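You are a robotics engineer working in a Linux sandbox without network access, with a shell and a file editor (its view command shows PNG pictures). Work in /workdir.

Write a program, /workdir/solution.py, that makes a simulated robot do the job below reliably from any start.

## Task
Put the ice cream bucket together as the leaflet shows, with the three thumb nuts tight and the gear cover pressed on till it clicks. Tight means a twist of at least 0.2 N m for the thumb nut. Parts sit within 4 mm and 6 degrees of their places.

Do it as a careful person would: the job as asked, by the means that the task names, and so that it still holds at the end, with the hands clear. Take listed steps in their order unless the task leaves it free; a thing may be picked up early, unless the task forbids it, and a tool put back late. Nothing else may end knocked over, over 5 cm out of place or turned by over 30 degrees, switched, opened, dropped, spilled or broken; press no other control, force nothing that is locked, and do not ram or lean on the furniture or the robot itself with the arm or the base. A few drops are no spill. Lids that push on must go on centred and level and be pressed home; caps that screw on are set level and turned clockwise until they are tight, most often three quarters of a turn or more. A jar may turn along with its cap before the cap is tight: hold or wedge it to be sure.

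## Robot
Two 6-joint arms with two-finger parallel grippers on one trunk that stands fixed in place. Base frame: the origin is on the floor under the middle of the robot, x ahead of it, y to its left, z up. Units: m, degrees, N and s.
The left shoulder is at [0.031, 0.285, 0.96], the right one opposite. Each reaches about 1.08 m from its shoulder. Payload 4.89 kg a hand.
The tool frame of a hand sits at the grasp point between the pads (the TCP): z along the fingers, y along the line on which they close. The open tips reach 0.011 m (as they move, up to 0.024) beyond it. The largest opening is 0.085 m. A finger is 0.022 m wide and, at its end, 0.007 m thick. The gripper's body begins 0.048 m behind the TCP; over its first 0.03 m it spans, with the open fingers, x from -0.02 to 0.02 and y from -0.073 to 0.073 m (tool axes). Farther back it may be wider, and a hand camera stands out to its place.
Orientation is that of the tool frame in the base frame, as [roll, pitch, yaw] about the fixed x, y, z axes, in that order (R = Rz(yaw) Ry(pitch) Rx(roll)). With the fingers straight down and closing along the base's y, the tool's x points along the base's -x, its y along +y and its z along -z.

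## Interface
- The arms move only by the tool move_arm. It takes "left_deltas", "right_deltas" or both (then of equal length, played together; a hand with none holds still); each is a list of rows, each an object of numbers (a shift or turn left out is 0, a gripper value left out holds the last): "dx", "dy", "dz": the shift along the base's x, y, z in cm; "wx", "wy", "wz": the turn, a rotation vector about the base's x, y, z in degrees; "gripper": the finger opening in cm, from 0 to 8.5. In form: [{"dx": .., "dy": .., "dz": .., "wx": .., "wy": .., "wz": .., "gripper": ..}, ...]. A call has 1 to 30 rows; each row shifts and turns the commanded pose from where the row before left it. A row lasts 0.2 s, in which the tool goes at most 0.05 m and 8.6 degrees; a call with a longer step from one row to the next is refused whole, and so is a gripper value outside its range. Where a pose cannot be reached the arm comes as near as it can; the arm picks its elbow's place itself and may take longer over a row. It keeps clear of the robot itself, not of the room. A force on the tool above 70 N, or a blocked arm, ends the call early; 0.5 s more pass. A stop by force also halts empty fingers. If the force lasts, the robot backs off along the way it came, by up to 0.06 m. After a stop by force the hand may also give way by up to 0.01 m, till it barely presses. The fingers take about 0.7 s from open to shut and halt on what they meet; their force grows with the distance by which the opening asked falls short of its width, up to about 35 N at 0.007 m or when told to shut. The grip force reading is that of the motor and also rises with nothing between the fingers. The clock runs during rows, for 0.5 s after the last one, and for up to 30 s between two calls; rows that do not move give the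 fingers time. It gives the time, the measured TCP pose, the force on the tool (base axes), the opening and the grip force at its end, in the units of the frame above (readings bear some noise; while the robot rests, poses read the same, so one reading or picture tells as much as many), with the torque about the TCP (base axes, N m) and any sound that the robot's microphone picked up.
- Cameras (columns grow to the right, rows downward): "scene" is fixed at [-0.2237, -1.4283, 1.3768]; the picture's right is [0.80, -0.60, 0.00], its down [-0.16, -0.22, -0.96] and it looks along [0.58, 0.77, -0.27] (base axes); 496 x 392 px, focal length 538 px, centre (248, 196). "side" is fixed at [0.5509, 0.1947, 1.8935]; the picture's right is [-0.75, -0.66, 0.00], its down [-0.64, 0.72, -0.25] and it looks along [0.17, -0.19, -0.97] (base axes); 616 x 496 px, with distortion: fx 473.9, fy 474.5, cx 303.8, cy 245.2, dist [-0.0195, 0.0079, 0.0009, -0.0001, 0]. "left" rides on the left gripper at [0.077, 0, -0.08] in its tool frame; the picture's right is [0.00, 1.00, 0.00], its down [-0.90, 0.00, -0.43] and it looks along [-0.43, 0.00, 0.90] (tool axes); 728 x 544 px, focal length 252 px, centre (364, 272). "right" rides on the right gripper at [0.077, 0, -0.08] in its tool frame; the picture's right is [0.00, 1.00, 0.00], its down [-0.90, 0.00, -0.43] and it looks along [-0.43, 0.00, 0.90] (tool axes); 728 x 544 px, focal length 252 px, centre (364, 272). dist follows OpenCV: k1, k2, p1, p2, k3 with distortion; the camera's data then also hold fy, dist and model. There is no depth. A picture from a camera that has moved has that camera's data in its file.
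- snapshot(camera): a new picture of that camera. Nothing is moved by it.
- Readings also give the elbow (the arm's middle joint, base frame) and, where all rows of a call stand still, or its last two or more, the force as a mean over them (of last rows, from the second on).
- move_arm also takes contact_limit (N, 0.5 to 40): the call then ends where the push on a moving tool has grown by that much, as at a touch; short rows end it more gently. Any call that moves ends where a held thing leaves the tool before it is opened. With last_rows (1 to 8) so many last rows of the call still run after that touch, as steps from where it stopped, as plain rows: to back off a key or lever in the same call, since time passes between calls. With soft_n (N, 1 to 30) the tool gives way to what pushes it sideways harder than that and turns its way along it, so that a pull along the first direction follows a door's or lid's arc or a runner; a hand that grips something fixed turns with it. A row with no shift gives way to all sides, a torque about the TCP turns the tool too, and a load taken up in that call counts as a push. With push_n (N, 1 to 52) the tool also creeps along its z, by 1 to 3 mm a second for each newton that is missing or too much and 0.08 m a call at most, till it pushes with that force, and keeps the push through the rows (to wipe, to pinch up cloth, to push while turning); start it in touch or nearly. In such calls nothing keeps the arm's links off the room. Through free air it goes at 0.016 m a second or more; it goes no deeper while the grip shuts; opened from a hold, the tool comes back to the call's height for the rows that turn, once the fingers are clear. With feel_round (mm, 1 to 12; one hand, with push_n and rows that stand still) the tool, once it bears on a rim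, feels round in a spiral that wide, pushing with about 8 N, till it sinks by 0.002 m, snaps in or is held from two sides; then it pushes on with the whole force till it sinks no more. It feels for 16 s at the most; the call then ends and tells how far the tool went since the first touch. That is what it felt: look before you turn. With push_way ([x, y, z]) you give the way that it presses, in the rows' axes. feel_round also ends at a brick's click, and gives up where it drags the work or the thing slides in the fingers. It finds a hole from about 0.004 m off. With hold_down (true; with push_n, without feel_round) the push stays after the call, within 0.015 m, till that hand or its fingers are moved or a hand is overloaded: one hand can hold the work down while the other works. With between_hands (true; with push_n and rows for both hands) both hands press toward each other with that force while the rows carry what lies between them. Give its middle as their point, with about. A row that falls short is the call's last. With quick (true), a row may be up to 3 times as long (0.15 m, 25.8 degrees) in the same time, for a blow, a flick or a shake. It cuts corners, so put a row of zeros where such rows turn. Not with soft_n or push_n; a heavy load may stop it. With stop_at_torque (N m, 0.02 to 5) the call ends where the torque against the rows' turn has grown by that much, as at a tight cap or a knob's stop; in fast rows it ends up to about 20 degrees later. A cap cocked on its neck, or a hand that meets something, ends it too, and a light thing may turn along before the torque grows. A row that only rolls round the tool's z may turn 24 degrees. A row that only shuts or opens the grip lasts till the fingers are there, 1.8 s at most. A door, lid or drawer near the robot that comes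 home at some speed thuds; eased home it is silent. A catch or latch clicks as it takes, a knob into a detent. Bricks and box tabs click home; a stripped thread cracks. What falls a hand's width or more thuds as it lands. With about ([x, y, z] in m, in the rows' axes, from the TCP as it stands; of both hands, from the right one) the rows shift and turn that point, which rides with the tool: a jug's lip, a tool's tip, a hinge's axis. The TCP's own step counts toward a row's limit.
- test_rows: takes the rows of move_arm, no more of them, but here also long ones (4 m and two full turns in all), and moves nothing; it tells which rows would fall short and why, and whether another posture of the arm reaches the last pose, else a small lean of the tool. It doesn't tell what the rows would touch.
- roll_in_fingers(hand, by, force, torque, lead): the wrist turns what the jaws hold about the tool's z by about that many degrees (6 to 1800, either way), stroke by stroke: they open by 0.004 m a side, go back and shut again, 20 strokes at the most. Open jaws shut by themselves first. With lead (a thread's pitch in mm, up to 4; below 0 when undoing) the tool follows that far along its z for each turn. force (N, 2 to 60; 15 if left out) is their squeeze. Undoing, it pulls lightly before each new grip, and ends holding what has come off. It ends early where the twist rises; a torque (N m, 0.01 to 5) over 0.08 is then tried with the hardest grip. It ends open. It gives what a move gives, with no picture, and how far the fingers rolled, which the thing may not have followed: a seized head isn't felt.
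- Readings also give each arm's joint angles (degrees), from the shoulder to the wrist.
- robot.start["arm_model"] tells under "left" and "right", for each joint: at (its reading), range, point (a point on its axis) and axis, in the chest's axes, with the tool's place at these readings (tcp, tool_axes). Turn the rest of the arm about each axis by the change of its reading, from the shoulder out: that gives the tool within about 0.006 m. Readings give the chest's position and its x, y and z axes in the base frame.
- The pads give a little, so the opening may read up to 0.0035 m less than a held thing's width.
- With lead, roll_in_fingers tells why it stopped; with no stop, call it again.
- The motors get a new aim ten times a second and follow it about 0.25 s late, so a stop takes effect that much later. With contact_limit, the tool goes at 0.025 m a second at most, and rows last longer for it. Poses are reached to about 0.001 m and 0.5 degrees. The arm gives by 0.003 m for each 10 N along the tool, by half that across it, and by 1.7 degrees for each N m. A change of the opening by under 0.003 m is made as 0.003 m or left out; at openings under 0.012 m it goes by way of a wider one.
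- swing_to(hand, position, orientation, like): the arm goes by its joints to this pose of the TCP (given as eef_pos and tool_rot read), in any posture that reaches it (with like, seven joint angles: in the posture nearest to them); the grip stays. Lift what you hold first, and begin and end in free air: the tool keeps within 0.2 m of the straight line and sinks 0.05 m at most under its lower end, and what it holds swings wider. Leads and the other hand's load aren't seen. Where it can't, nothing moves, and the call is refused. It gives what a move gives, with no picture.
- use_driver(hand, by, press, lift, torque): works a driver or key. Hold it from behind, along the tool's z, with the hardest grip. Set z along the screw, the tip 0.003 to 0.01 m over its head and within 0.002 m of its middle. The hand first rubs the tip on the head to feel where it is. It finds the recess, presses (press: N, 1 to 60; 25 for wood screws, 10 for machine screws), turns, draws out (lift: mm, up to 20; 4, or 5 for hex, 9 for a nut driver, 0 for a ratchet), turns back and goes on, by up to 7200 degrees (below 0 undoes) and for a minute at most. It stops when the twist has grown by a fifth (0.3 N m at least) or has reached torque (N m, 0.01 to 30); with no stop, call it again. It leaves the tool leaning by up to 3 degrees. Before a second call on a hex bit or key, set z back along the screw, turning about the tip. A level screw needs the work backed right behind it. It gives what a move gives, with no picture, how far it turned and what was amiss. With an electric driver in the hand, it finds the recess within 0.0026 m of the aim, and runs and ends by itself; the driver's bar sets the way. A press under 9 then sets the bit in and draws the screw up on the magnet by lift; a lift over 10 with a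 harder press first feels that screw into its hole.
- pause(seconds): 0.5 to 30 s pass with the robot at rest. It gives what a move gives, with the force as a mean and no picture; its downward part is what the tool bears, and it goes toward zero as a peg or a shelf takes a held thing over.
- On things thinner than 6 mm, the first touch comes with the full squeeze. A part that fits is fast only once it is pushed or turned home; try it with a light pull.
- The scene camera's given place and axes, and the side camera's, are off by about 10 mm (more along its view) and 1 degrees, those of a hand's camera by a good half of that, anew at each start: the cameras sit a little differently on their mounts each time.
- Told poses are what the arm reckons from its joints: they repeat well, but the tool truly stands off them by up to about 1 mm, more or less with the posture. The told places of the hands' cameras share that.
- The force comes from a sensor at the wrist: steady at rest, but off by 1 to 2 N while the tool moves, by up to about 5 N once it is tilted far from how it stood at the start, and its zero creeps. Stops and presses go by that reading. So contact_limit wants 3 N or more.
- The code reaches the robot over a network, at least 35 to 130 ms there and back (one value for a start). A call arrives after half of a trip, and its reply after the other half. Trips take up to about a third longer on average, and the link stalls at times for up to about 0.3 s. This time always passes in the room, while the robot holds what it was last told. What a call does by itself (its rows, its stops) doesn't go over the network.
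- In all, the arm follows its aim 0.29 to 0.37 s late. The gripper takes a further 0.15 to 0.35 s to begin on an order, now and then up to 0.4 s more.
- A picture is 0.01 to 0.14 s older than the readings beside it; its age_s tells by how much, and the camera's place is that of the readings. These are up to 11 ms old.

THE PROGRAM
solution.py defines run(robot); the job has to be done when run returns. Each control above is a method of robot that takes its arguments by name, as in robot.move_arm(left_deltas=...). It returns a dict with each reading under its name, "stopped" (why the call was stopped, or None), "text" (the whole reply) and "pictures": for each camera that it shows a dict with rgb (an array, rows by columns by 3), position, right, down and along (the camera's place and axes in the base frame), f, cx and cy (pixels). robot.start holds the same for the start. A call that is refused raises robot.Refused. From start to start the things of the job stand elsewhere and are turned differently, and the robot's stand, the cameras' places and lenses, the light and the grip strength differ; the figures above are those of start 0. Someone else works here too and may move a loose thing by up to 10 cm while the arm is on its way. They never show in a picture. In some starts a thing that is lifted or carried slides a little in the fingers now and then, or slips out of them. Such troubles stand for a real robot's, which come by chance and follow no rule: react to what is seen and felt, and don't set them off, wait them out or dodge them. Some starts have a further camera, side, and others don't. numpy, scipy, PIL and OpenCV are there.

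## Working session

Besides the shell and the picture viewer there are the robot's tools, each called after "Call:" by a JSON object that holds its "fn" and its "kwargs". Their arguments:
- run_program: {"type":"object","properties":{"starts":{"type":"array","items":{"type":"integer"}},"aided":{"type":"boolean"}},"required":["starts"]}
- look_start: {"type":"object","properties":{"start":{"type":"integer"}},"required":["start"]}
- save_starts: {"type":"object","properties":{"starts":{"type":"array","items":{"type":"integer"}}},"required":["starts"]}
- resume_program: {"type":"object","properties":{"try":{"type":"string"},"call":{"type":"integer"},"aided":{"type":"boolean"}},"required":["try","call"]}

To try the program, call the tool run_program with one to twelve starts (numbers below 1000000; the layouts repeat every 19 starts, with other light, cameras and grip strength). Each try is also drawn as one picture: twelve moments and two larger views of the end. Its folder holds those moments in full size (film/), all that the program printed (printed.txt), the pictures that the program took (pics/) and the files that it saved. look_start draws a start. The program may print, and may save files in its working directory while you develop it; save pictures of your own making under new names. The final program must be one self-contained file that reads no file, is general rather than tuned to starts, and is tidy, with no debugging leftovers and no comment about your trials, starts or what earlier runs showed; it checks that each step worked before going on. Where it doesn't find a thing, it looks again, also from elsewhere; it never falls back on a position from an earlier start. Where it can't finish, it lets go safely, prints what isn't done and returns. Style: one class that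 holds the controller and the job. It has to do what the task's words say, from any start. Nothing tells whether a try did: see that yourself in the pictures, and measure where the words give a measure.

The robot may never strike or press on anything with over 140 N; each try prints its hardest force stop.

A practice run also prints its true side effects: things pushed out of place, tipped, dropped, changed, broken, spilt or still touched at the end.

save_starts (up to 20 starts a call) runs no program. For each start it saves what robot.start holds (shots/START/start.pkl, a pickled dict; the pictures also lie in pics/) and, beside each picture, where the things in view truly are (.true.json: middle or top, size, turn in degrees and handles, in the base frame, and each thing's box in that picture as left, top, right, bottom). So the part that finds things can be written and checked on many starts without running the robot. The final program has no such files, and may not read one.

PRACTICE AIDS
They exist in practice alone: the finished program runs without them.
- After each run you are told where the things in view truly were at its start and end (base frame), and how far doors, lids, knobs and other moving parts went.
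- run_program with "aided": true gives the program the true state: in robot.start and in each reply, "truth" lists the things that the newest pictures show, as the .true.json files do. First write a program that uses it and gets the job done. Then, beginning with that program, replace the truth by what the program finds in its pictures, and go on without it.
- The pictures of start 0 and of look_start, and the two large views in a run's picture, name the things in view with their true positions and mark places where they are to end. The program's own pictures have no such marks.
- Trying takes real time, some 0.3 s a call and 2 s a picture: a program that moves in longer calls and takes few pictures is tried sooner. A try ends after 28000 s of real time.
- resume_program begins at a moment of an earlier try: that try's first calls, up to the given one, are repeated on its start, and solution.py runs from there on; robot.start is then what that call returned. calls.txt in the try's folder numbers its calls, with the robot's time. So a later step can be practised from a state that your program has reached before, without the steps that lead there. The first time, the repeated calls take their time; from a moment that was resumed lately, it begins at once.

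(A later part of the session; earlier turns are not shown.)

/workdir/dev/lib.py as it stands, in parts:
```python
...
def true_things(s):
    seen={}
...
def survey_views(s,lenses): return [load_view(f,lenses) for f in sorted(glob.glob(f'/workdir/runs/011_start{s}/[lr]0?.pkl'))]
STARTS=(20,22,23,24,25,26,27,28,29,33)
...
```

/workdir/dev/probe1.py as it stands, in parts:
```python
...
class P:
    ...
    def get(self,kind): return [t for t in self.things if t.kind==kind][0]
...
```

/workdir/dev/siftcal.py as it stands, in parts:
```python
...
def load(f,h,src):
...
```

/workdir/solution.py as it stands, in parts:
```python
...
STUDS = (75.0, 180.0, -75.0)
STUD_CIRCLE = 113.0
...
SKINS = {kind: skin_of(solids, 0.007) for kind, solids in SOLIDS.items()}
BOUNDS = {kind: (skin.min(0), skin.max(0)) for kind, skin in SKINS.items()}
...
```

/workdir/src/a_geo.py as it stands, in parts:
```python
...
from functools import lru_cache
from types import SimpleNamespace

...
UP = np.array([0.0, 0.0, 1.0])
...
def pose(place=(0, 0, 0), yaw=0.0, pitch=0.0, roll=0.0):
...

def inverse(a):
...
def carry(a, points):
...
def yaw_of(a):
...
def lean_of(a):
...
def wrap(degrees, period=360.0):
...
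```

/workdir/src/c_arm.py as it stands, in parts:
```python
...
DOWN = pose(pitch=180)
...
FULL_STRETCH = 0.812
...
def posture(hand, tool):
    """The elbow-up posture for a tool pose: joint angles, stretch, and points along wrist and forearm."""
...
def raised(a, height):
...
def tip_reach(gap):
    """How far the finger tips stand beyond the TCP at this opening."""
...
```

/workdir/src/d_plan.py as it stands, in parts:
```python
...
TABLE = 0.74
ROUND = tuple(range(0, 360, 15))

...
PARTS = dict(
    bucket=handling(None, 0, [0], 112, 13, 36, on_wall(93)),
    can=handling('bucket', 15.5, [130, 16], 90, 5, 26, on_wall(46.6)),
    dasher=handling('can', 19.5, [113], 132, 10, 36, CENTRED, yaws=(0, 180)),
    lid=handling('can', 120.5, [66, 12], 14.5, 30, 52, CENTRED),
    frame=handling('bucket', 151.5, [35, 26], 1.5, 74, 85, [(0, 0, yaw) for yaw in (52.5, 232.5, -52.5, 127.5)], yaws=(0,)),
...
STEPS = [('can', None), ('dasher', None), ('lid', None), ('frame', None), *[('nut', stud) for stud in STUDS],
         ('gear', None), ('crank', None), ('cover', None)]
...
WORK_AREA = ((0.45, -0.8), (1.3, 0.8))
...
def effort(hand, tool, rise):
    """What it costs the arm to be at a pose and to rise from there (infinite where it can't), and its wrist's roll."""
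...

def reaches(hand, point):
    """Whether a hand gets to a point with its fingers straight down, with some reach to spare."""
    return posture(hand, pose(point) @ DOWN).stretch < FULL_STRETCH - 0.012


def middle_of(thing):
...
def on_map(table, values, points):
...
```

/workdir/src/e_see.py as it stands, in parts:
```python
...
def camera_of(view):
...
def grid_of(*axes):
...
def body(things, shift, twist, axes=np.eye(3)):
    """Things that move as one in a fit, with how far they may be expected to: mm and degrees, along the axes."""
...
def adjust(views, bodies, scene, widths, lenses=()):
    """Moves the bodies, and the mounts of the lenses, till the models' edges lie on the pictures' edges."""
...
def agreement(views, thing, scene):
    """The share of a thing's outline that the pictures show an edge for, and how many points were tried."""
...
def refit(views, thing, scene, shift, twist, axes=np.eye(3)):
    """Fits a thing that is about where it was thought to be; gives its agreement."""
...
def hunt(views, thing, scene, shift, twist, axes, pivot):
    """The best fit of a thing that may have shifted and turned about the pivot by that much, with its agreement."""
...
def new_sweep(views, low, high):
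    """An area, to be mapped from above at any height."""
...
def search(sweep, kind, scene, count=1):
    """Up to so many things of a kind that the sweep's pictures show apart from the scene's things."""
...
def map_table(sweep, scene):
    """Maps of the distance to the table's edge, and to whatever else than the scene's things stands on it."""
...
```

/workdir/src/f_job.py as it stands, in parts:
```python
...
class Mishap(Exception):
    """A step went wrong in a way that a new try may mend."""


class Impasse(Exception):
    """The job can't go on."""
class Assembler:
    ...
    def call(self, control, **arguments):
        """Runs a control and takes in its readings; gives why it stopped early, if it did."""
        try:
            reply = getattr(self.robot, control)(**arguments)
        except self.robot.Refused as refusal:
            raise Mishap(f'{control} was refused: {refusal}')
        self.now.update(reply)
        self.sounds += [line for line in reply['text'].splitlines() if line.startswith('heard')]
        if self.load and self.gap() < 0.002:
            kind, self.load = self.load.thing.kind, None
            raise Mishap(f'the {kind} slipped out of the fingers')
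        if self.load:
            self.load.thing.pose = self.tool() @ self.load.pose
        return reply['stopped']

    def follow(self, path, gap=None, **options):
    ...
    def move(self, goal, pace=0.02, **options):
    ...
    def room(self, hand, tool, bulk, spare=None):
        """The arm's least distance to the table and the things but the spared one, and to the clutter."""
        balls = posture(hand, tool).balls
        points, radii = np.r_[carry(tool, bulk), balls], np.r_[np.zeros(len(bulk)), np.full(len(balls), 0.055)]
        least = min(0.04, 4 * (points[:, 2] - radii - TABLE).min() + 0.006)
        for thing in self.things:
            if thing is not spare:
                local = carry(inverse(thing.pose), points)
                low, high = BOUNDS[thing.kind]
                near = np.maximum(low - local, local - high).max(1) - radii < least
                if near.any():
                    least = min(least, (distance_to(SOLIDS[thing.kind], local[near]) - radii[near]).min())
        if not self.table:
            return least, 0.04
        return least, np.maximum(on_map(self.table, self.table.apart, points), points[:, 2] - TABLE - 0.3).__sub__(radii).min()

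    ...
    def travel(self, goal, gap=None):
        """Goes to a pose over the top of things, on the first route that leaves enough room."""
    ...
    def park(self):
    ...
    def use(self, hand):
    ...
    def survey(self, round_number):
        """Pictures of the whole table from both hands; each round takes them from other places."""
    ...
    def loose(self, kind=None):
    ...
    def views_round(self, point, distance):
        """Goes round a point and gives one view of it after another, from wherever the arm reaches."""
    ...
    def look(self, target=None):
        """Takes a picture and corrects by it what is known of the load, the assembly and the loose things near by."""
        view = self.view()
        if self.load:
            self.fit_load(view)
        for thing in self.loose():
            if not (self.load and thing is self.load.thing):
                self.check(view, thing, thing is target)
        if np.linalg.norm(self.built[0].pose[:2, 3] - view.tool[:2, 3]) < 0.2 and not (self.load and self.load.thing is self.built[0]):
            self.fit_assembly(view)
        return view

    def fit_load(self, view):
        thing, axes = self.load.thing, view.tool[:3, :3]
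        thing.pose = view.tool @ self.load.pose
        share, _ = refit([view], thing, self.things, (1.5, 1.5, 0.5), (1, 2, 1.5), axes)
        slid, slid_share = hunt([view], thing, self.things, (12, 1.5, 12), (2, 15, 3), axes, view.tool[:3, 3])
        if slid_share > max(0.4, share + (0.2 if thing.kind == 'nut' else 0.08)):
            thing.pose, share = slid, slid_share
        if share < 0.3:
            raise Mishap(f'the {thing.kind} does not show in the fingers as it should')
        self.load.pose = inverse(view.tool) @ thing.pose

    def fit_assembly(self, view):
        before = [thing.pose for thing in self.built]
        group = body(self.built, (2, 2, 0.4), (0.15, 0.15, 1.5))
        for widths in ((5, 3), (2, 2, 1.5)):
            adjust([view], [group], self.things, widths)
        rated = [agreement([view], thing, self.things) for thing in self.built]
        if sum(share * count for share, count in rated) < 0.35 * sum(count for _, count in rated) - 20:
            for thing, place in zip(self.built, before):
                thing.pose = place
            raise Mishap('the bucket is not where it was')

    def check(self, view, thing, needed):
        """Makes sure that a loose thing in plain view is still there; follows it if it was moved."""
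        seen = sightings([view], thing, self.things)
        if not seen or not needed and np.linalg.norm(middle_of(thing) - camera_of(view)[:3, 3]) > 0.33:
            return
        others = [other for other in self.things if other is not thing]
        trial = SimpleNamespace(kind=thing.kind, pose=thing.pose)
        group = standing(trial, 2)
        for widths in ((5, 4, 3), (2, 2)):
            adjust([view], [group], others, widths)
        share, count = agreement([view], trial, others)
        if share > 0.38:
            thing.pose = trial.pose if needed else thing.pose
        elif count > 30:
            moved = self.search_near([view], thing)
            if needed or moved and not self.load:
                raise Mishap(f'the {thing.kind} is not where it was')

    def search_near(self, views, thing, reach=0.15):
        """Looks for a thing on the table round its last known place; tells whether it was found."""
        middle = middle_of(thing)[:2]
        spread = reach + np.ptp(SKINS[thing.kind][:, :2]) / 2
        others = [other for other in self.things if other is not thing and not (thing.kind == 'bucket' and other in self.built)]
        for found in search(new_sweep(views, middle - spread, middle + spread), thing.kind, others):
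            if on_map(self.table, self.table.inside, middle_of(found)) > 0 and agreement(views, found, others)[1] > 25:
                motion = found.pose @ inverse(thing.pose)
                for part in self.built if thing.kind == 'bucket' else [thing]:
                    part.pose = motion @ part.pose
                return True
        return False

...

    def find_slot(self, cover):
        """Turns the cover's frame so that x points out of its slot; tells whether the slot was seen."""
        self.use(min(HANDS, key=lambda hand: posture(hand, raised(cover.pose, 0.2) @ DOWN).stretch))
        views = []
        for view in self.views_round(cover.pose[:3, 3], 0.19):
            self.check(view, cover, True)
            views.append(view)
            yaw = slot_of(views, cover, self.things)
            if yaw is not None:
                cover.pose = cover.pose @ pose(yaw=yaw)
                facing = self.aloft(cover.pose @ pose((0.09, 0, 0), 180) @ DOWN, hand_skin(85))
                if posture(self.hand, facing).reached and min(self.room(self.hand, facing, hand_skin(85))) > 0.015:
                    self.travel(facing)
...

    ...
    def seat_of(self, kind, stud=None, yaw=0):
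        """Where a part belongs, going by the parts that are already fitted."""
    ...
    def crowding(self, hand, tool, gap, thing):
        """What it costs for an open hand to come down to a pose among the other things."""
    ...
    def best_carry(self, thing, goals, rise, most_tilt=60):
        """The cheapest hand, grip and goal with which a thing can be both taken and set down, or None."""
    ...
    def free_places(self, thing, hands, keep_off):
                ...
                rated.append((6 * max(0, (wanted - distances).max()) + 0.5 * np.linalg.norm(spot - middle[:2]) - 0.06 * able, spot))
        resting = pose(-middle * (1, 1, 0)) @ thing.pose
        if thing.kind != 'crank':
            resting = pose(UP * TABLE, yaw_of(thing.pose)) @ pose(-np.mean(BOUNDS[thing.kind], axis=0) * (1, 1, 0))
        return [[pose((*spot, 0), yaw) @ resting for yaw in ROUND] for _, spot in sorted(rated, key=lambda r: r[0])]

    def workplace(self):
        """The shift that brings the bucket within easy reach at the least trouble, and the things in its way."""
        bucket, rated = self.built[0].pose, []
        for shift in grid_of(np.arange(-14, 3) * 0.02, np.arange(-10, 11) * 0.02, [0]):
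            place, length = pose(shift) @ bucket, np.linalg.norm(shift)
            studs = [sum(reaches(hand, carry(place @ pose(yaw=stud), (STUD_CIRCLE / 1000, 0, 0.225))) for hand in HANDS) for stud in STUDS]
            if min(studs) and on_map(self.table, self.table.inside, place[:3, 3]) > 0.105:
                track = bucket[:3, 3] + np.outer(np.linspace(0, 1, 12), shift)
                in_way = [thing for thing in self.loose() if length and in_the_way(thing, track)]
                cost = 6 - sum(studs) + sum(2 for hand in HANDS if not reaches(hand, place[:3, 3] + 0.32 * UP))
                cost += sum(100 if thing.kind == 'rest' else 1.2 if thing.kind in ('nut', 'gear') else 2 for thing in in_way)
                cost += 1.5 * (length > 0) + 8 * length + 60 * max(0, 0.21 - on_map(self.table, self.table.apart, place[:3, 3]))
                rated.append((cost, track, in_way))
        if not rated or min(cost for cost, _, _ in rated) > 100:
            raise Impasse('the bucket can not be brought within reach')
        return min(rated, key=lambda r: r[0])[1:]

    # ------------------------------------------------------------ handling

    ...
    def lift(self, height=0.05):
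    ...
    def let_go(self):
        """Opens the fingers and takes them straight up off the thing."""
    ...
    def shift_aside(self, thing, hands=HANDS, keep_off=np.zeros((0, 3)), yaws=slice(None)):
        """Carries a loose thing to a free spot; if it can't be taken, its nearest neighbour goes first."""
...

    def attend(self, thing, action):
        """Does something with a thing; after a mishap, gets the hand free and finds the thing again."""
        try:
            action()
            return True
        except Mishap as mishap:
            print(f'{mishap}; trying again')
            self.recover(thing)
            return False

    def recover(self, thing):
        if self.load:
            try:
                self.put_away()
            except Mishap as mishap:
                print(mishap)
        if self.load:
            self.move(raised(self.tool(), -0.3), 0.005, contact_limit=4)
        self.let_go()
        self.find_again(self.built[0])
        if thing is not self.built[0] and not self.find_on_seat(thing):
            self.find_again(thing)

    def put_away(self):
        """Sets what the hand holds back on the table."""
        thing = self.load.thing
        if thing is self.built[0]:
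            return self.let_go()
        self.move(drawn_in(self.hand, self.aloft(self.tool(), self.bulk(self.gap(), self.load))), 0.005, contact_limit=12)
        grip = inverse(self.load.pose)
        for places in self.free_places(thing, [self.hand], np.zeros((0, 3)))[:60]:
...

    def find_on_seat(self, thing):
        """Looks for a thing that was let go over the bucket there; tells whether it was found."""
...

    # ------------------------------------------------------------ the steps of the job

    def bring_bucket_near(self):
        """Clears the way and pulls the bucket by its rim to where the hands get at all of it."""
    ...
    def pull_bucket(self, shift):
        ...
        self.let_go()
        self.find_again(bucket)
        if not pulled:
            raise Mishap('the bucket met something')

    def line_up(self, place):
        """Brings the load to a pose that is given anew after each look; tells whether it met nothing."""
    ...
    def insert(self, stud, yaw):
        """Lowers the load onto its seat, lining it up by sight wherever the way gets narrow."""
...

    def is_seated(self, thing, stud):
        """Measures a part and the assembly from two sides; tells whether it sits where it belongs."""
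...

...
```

```bash
cd /workdir; python - <<'EOF'
s=open('src/f_job.py').read()
def rep(a,b,c=1):
    global s
    assert s.count(a)>=1,a
    s=s.replace(a,b)
def between(a,b,new):
    global s
    i=s.index(a);j=s.index(b,i) if b else len(s)
    s=s[:i]+new+s[j:]
rep('''    """A step went wrong in a way that a new try may mend."""
''','''    """A step went wrong in a way that a new try may mend; lost: a thing that is not where it was."""

    def __init__(self, text, lost=None):
        super().__init__(text)
        self.lost = lost
''')
rep('''            self.load.thing.pose = self.tool() @ self.load.pose
        return reply['stopped']
''','''            self.relocate(self.load.thing, self.tool() @ self.load.pose)
        return reply['stopped']

    def relocate(self, thing, place):
        """Notes a thing's new pose; what is fitted to the bucket goes along with it."""
        motion = place @ inverse(thing.pose)
        for part in self.built if thing.kind == 'bucket' else [thing]:
            part.pose = motion @ part.pose
''')
rep('''        return least, np.maximum(on_map(self.table, self.table.apart, points), points[:, 2] - TABLE - 0.3).__sub__(radii).min()''',
'''        return least, (np.maximum(on_map(self.table, self.table.apart, points), points[:, 2] - TABLE - CLUTTER_HEIGHT) - radii).min()''')
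rep('''        if np.linalg.norm(self.built[0].pose[:2, 3] - view.tool[:2, 3]) < 0.2 and not (self.load and self.load.thing is self.built[0]):
            self.fit_assembly(view)
''','''        if self.over_bucket(view.tool) and camera_of(view)[2, 3] > TABLE + 0.19:
            self.fit_assembly(view)
''')
rep('''    def fit_load(self, view):''','''    def over_bucket(self, place):
        return np.linalg.norm((place - self.built[0].pose)[:2, 3]) < 0.14

    def fit_load(self, view):''')
between("    def fit_assembly","    def check",'''    def fit_assembly(self, view):
        bucket = self.built[0]
        group = body(self.built, (2, 2, 0.4), (0.15, 0.15, 1.5))
        group.before = pose((*bucket.pose[:2, 3], TABLE), yaw_of(bucket.pose))
        for widths in ((5, 3), (2, 2, 1.5)):
            adjust([view], [group], self.things, widths)
        rated = [agreement([view], thing, self.things) for thing in self.built]
        if sum((0.35 - share) * count for share, count in rated) > 15:
            self.relocate(bucket, group.before)
            raise Mishap('the bucket is not where it was', bucket)

''')
between("        elif count > 30:","    def search_near",'''        elif count > 30:
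            before = middle_of(thing)
            self.search_near([view], thing)
            if needed or np.linalg.norm(middle_of(thing) - before) > 0.008 and not self.load:
                raise Mishap(f'the {thing.kind} is not where it was', thing)

''')
between("        others = [other for other in self.things if other is not thing and not (thing.kind == 'bucket'","    def find_slot",'''        others = self.loose() if thing.kind == 'bucket' else [other for other in self.things if other is not thing]
        for found in search(new_sweep(views, middle - spread, middle + spread), thing.kind, others):
            if on_map(self.table, self.table.inside, middle_of(found)) > 0 and agreement(views, found, others)[1] > 25:
                self.relocate(thing, found.pose)
                return True
        return False

    def search_on_seat(self, views, thing):
        """Looks for a part that was let go over the bucket on or near its seat; tells whether it was found."""
        if thing.kind in ('bucket', 'rest') or not self.over_bucket(thing.pose) or thing.pose[2, 3] < TABLE + 0.008:
            return False
        part, rated = PARTS[thing.kind], []
        others = [other for other in self.things if other is not thing]
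        for height in np.arange(0.003, min(part.gates[0], 0.066), 0.012):
            place = pose((*thing.pose[:2, 3], TABLE + part.seat + height), yaw_of(thing.pose))
            twist = (10, 10, 8 if thing.kind in TURNED else 0.01)
            rated.append(hunt(views, SimpleNamespace(kind=thing.kind, pose=place), others, (10, 10, 7), twist, np.eye(3), place[:3, 3]))
        place, share = max(rated, key=lambda r: r[1])
        if share > 0.45:
            thing.pose = place
        return share > 0.45

    def find_again(self, thing):
        """Finds a thing anew, first round where it was, then on the whole table."""
        views = []
        for view in self.views_round(middle_of(thing), 0.11):
            views.append(view)
            if len(views) > 1 and (self.search_on_seat(views, thing) or self.search_near(views, thing)):
                return
        for round_number in range(3):
            if self.search_near(self.survey(round_number), thing, 0.55):
                return
        raise Impasse(f'the {thing.kind} is lost')

''')
between("        resting = pose(-middle * (1, 1, 0)) @ thing.pose","        return [[pose((*spot",'''        resting = CRANK_POSES[1] if thing.kind == 'crank' else pose()
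        resting = pose(UP * TABLE, yaw_of(thing.pose)) @ pose(carry(resting, np.mean(BOUNDS[thing.kind], axis=0)) * (-1, -1, 0)) @ resting
''')
between("    def workplace","    # ------------------------------------------------------------ handling",'''    def workplace(self):
        """The track on which the bucket comes within easy reach at the least trouble, and the things in its way."""
        bucket, rated = self.built[0].pose, []
        for shift in grid_of(np.arange(-14, 3) * 0.02, np.arange(-10, 11) * 0.02, [0]):
            place, length = pose(shift) @ bucket, np.linalg.norm(shift)
            cost = awkwardness(place)
            if cost < math.inf and (not length or on_map(self.table, self.table.inside, place[:3, 3]) > 0.105):
                track = bucket[:3, 3] + np.outer(np.linspace(0, 1, 12), shift)
                in_way = [thing for thing in self.loose() if length and in_the_way(thing, track)]
                cost += sum(math.inf if thing.kind == 'rest' else 1.2 if thing.kind in ('nut', 'gear') else 2 for thing in in_way)
                cost += 1.5 * (length > 0) + 8 * length + 60 * max(0, 0.21 - on_map(self.table, self.table.apart, place[:3, 3]))
                rated += [(cost, track, in_way)] * (cost < math.inf)
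        if not rated:
            raise Impasse('the bucket can not be brought within reach')
        return min(rated, key=lambda r: r[0])[1:]

''')
between("    def attend","    def put_away",'''    def attend(self, thing, action):
        """Does something with a thing; after a mishap, gets the hand free and finds things again."""
        try:
            action()
            return
        except Mishap as mishap:
            print(f'{mishap}; trying again')
            lost = mishap.lost
        for _ in range(3):
            try:
                self.free_hand()
                for some in [thing] if lost in (None, thing) else [lost, thing]:
                    self.find_again(some)
                return
            except Mishap as mishap:
                print(f'{mishap}; looking again')
        raise Impasse(f'the hand does not get back to the {thing.kind}')

    def free_hand(self):
        """Sets down what the hand holds, on a free spot or else right where it is, and draws back."""
        if self.load and self.load.thing.kind != 'bucket':
            try:
                return self.put_away()
            except Mishap as mishap:
                print(mishap)
            if self.load:
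                self.move(raised(self.tool(), TABLE - self.tool()[2, 3]), 0.004, contact_limit=4)
        self.let_go()

''')
rep('''        if thing is self.built[0]:
            return self.let_go()
''','')
between("    def find_on_seat","    # ------------------------------------------------------------ the steps",'')
rep('''        self.find_again(bucket)
        if not pulled:
            raise Mishap('the bucket met something')
''','''        if not pulled:
            raise Mishap('the bucket met something')
        self.find_again(bucket)
''')
between("    def is_seated",None,'''    def sits(self, thing, stud, proud):
        """Whether a part is thought to be on its seat, at most so much too high."""
        seat = self.seat_of(thing.kind, stud)
        off = (thing.pose - seat)[:3, 3]
        askew = abs(wrap(yaw_of(thing.pose) - yaw_of(seat))) if PARTS[thing.kind].yaws == (0,) else 0
        return np.linalg.norm(off[:2]) < 0.0035 and -0.003 < off[2] < proud + 0.003 and max(askew, lean_of(thing.pose)) < 5

    def confirm(self, thing, stud, proud=0.0):
        """Measures a part and the assembly from two sides, and makes sure that it sits where it belongs."""
        views = list(islice(self.views_round(thing.pose[:3, 3], 0.1), 2))
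        for view in views:
            self.fit_assembly(view)
        share, _ = refit(views, thing, self.things, 2, (2, 2, 2 if thing.kind in TURNED else 0.01))
        if share < 0.35 or not self.sits(thing, stud, proud):
            raise Mishap(f'the {thing.kind} does not sit right')

    def come_down_on(self, place, gap, thing):
        """Brings the handier hand, fingers straight down, to just over a pose; gives the tool's pose in that frame."""
        rated = [(effort(hand, place @ grip, 0.04)[0] + 5 * (hand != self.hand), hand, grip)
                 for hand in HANDS for grip in (pose(yaw=yaw) @ DOWN for yaw in ROUND)]
        cost, hand, grip = min(((cost + self.crowding(hand, place @ grip, gap, thing), hand, grip) for cost, hand, grip in rated),
                               key=lambda r: r[0])
        if cost == math.inf:
            raise Impasse(f'no hand gets at the {thing.kind}')
        self.use(hand)
        self.travel(raised(place @ grip, 0.035), gap)
        self.look()
        return grip

    def tighten(self, nut, stud):
        """Rolls a nut down its stud, between the fingers, till the twist has risen."""
        def grip_place():
            seat = self.seat_of('nut', stud)
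            return raised(seat, nut.pose[2, 3] - seat[2, 3] + PARTS['nut'].low + tip_reach(PARTS['nut'].width))

        centred = np.linalg.norm((self.tool() - grip_place())[:3, 3] * (1, 1, 0.4)) < 0.0012 and lean_of(self.tool()) > 178.5
        if not (self.load and centred):
            self.let_go()
            grip = self.come_down_on(grip_place(), PARTS['nut'].opening, nut)
            if not self.move(grip_place() @ grip, 0.005, contact_limit=6):
                raise Mishap('the hand met something on its way to the nut')
        self.load = None
        for _ in range(3):
            if 'torque' in (self.call('roll_in_fingers', hand=self.hand, by=1080, lead=NUT_PITCH, torque=NUT_TORQUE) or ''):
                nut.pose = self.seat_of('nut', stud)
                return self.let_go()
        raise Mishap('the nut does not get tight')

    def press_home(self, cover):
        """Presses the cover's knob with the shut finger tips till it clicks."""
        knob = pose(carry(cover.pose, UP * BOUNDS['cover'][1][2]) + UP * tip_reach(0))
        grip = self.come_down_on(knob, 0, cover)
        knob[:2, 3] = self.seat_of('cover')[:2, 3]
        self.move(raised(knob @ grip, 0.004), 0.005, contact_limit=4)
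        self.move(raised(knob @ grip, -0.004), 0.002, contact_limit=4)
        for force in (28, 40):
            if not self.clicked():
                self.call('move_arm', **{f'{self.hand}_deltas': [{}] * 10}, push_n=force)
        self.move(raised(self.tool(), 0.035), 0.01)
        if not self.clicked():
            raise Mishap('the cover did not click')
        cover.pose[2, 3] = self.seat_of('cover')[2, 3]

    def clicked(self):
        return any('snap' in sound or 'click' in sound for sound in self.sounds)

    def fit(self, thing, stud):
        """One try at fitting a part; where no grip serves for both taking and fitting it, it is brought nearer first."""
        kind, part = thing.kind, PARTS[thing.kind]
        if not self.sits(thing, stud, part.proud):
            seats = [self.seat_of(kind, stud, yaw) for yaw in part.yaws]
            hands = [hand for hand in HANDS if reaches(hand, seats[0][:3, 3] + UP * (part.low + 0.04))] or HANDS
            if kind == 'cover' and not self.find_slot(thing):
                return self.shift_aside(thing, hands, yaws=slice(10, 15))
            plan = self.best_carry(thing, seats, part.gates[0] + 0.03, part.tilt)
            if not plan:
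                return self.shift_aside(thing, hands)
            self.take(plan)
            self.lift(max(0.05, (seats[0][2, 3] + part.gates[0] - thing.pose[2, 3]) * self.over_bucket(thing.pose)))
            self.sounds.clear()
            self.insert(stud, part.yaws[plan.goal])
        if kind == 'nut':
            self.tighten(thing, stud)
        elif self.load:
            self.let_go()
        if kind == 'cover':
            self.confirm(thing, stud, part.proud + 0.001)
            self.press_home(thing)
        self.confirm(thing, stud)
        self.built.append(thing)

    def install(self, kind, stud):
        count = len(self.built)
        for _ in range(10):
            if awkwardness(self.built[0].pose, 0) == math.inf:
                self.bring_bucket_near()
            seat = self.seat_of(kind, stud)
            thing = min(self.loose(kind), key=lambda thing: np.linalg.norm((thing.pose - seat)[:3, 3]))
            self.attend(thing, lambda: self.fit(thing, stud))
            if len(self.built) > count:
                return
        raise Impasse(f'the {kind} could not be fitted')

    def work(self):
        try:
            self.take_stock()
            self.bring_bucket_near()
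            for kind, stud in STEPS:
                self.install(kind, stud)
                print(f'{kind} fitted')
        except (Mishap, Impasse) as trouble:
            left = ', '.join(kind for kind, _ in STEPS[max(0, len(self.built) - 1):])
            print(f'{trouble}. Not done: {left}')
        try:
            if self.load or self.tool()[2, 3] < TABLE + 0.2:
                self.free_hand()
            self.park()
        except Mishap as mishap:
            print(f'{mishap}; the hand stays where it is')


def run(robot):
    Assembler(robot).work()
''')
s=s.replace("if lost in (None, thing) else","if lost is None or lost is thing else")
open('src/f_job.py','w').write(s)
s=open('src/d_plan.py').read()
s=s.replace("ROUND = tuple","CLUTTER_HEIGHT = 0.3\nNUT_PITCH, NUT_TORQUE = 1.0, 0.35\nROUND = tuple")
s=s.replace('''def reaches(hand, point):
    """Whether a hand gets to a point with its fingers straight down, with some reach to spare."""
    return posture(hand, pose(point) @ DOWN).stretch < FULL_STRETCH - 0.012
''','''def reaches(hand, point, spare=0.012):
    """Whether a hand gets to a point with its fingers straight down, with some reach to spare."""
    return posture(hand, pose(point) @ DOWN).stretch < FULL_STRETCH - spare


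def awkwardness(bucket, spare=0.012):
    """How much of a bucket at this pose is beyond one of the hands; infinite if a stud is beyond both."""
    studs = [sum(reaches(hand, carry(bucket @ pose(yaw=stud), (STUD_CIRCLE / 1000, 0, 0.235)), spare) for hand in HANDS) for stud in STUDS]
    return 6 - sum(studs) + sum(2 for hand in HANDS if not reaches(hand, bucket[:3, 3] + 0.31 * UP)) if min(studs) else math.inf


def in_the_way(thing, track):
    """Whether the bucket would come near a thing along a track, or stand too close to it at the end."""
    skin = carry(thing.pose, SKINS[thing.kind][::4])
    distances = np.linalg.norm(skin[:, None, :2] - track[:, :2], axis=2)
    needed = np.minimum(np.where(skin[:, 2] > TABLE + 0.12, 0.145, 0.125), distances[:, 0] - 0.002)
    close = np.linalg.norm(middle_of(thing)[:2] - track[[0, -1], :2], axis=1)
    return bool((distances.min(1) < needed).any() or close[1] < min(0.16, close[0] - 0.002))
''')
open('src/d_plan.py','w').write(s)
s=open('src/a_geo.py').read()
s=s.replace("from types import","from itertools import islice\nfrom types import")
open('src/a_geo.py','w').write(s)
EOF
cat > dev/fake.py <<'EOF'
# planner-only dry run: a kinematic stand-in for the robot, true poses as the scene
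import os,sys
exec(open('/workdir/dev/lib.py').read());exec(compile(open('/workdir/src/f_job.py').read(),'/workdir/src/f_job.py','exec'))
import re
def layout(s):
    th=true_things(s)
    if not any(t.kind=='rest' for t in th):
        c=[t for t in th if t.kind=='crank']
        if c and c[0].raw['tilt']<5: th.append(SimpleNamespace(kind='rest',pose=c[0].pose@pose((0.0713,0,-0.0942))))
    raw={t['name']:t for f in glob.glob(f'/workdir/shots/{s%19}/pics/*.true.json') for t in json.load(open(f))['things']}
    return th,raw
class Dry(Assembler):
    def __init__(self,s,table):
        self.things,raw=layout(s);self.table=table;self.built=[t for t in self.things if t.kind=='bucket'];self.hand='right';self.load=None;self.sounds=[]
        self.T={'left':pose((0.45,0.5,1.08))@DOWN,'right':pose((0.6,-0.3,1.08))@DOWN};self.G={'left':0.085,'right':0.085};self.rows=0;self.log=[]
    def tool(self,hand=None): return self.T[hand or self.hand]
    def gap(self): return self.G[self.hand]
    def take_stock(self): pass
    def follow(self,path,gap=None,**o):
        if gap is not None: self.G[self.hand]=gap
        self.rows+=len(path)+4
        for p in path:
            if not posture(self.hand,p).reached: self.log.append('UNREACH');break
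        self.T[self.hand]=path[-1]
        if self.load: self.relocate(self.load.thing,self.tool()@self.load.pose)
        return True
    def take(self,plan):
        self.w=PARTS[plan.thing.kind].width;self.log.append(f'{plan.thing.kind}:{plan.hand[0]}{180-lean_of(plan.thing.pose@plan.grip):.0f}/{plan.cost:.0f}');Assembler.take(self,plan)
    def grip(self,gap): self.G[self.hand]=gap or self.w
    def call(self,c,**a):
        if a.get('push_n',0)>20: self.sounds.append('snap')
        return 'torque'
    def view(self): return None
    def look(self,t=None): pass
    def check(self,*a): pass
    def find_again(self,t): list(islice(self.views_round(middle_of(t),0.11),2))
    def find_slot(self,c):
        self.use(min(HANDS, key=lambda hand: posture(hand, raised(c.pose, 0.2) @ DOWN).stretch));self.log.append('(%d views)'%len(list(self.views_round(c.pose[:3,3],0.19))));return True
    def confirm(self,t,stud,proud=0):
        assert len(list(islice(self.views_round(t.pose[:3,3],0.1),2)))==2;t.pose=t.pose.copy();t.pose[2,3]=self.seat_of(t.kind,stud)[2,3]
    def set_down(self,p): self.log.append('>(%.2f %.2f)'%tuple(p[:2,3]));Assembler.set_down(self,p)
    def pull_bucket(self,sh): Assembler.pull_bucket(self,sh);self.log.append('pull(%.2f %.2f)->(%.2f %.2f)'%(*sh[:2],*self.built[0].pose[:2,3]))
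def table_for(s):
    th,raw=layout(s);corner=np.array(WORK_AREA[0]);size=(340,640)
    def fill(P): return cv2.fillConvexPoly(np.zeros(size[::-1],np.uint8),cv2.convexHull(np.round((P[:,:2]-corner)/CELL).astype(np.int32)),1)
    return raw
if __name__=='__main__' and sys.argv[0].endswith('fake.py'):
    if not os.path.exists('/tmp/tables.pkl'):
        p,V,L=pickle.load(open('/tmp/ba2.pkl','rb'));del V
        pickle.dump({s:map_table(new_sweep(survey_views(s,L[s]),*WORK_AREA),true_things(s)) for s in STARTS},open('/tmp/tables.pkl','wb'))
    TB=pickle.load(open('/tmp/tables.pkl','rb'));_p=print
    for s in map(int,sys.argv[1:]):
        D=Dry(s,TB[s]);t0=time.time();print=lambda *a:D.log.append('['+' '.join(map(str,a))+']') if 'fitted'not in str(a[0])[-7:] else None
        D.work();_p(s,f'{time.time()-t0:.0f}s rows {D.rows}',' '.join(D.log),flush=True)
EOF
python dev/fake.py 20 && (python dev/fake.py 22 23 24 25 > /tmp/a.txt 2>&1 & python dev/fake.py 26 27 28 29 33; wait; cat /tmp/a.txt)
```

```text
Traceback (most recent call last):
  File "/workdir/dev/fake.py", line 54, in <module>
    D.work();_p(s,f'{time.time()-t0:.0f}s rows {D.rows}',' '.join(D.log),flush=True)
    ~~~~~~^^
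  File "/workdir/src/f_job.py", line 695, in work
    self.bring_bucket_near()
    ~~~~~~~~~~~~~~~~~~~~~~^^
  File "/workdir/src/f_job.py", line 512, in bring_bucket_near
    track, in_way = self.workplace()
                    ~~~~~~~~~~~~~~^^
  File "/workdir/src/f_job.py", line 399, in workplace
    rated += [(cost, track, in_way)] * (cost < math.inf)
             ~~~~~~~~~~~~~~~~~~~~~~~~^~~~~~~~~~~~~~~~~~~
TypeError: can't multiply sequence by non-int of type 'numpy.bool'
```

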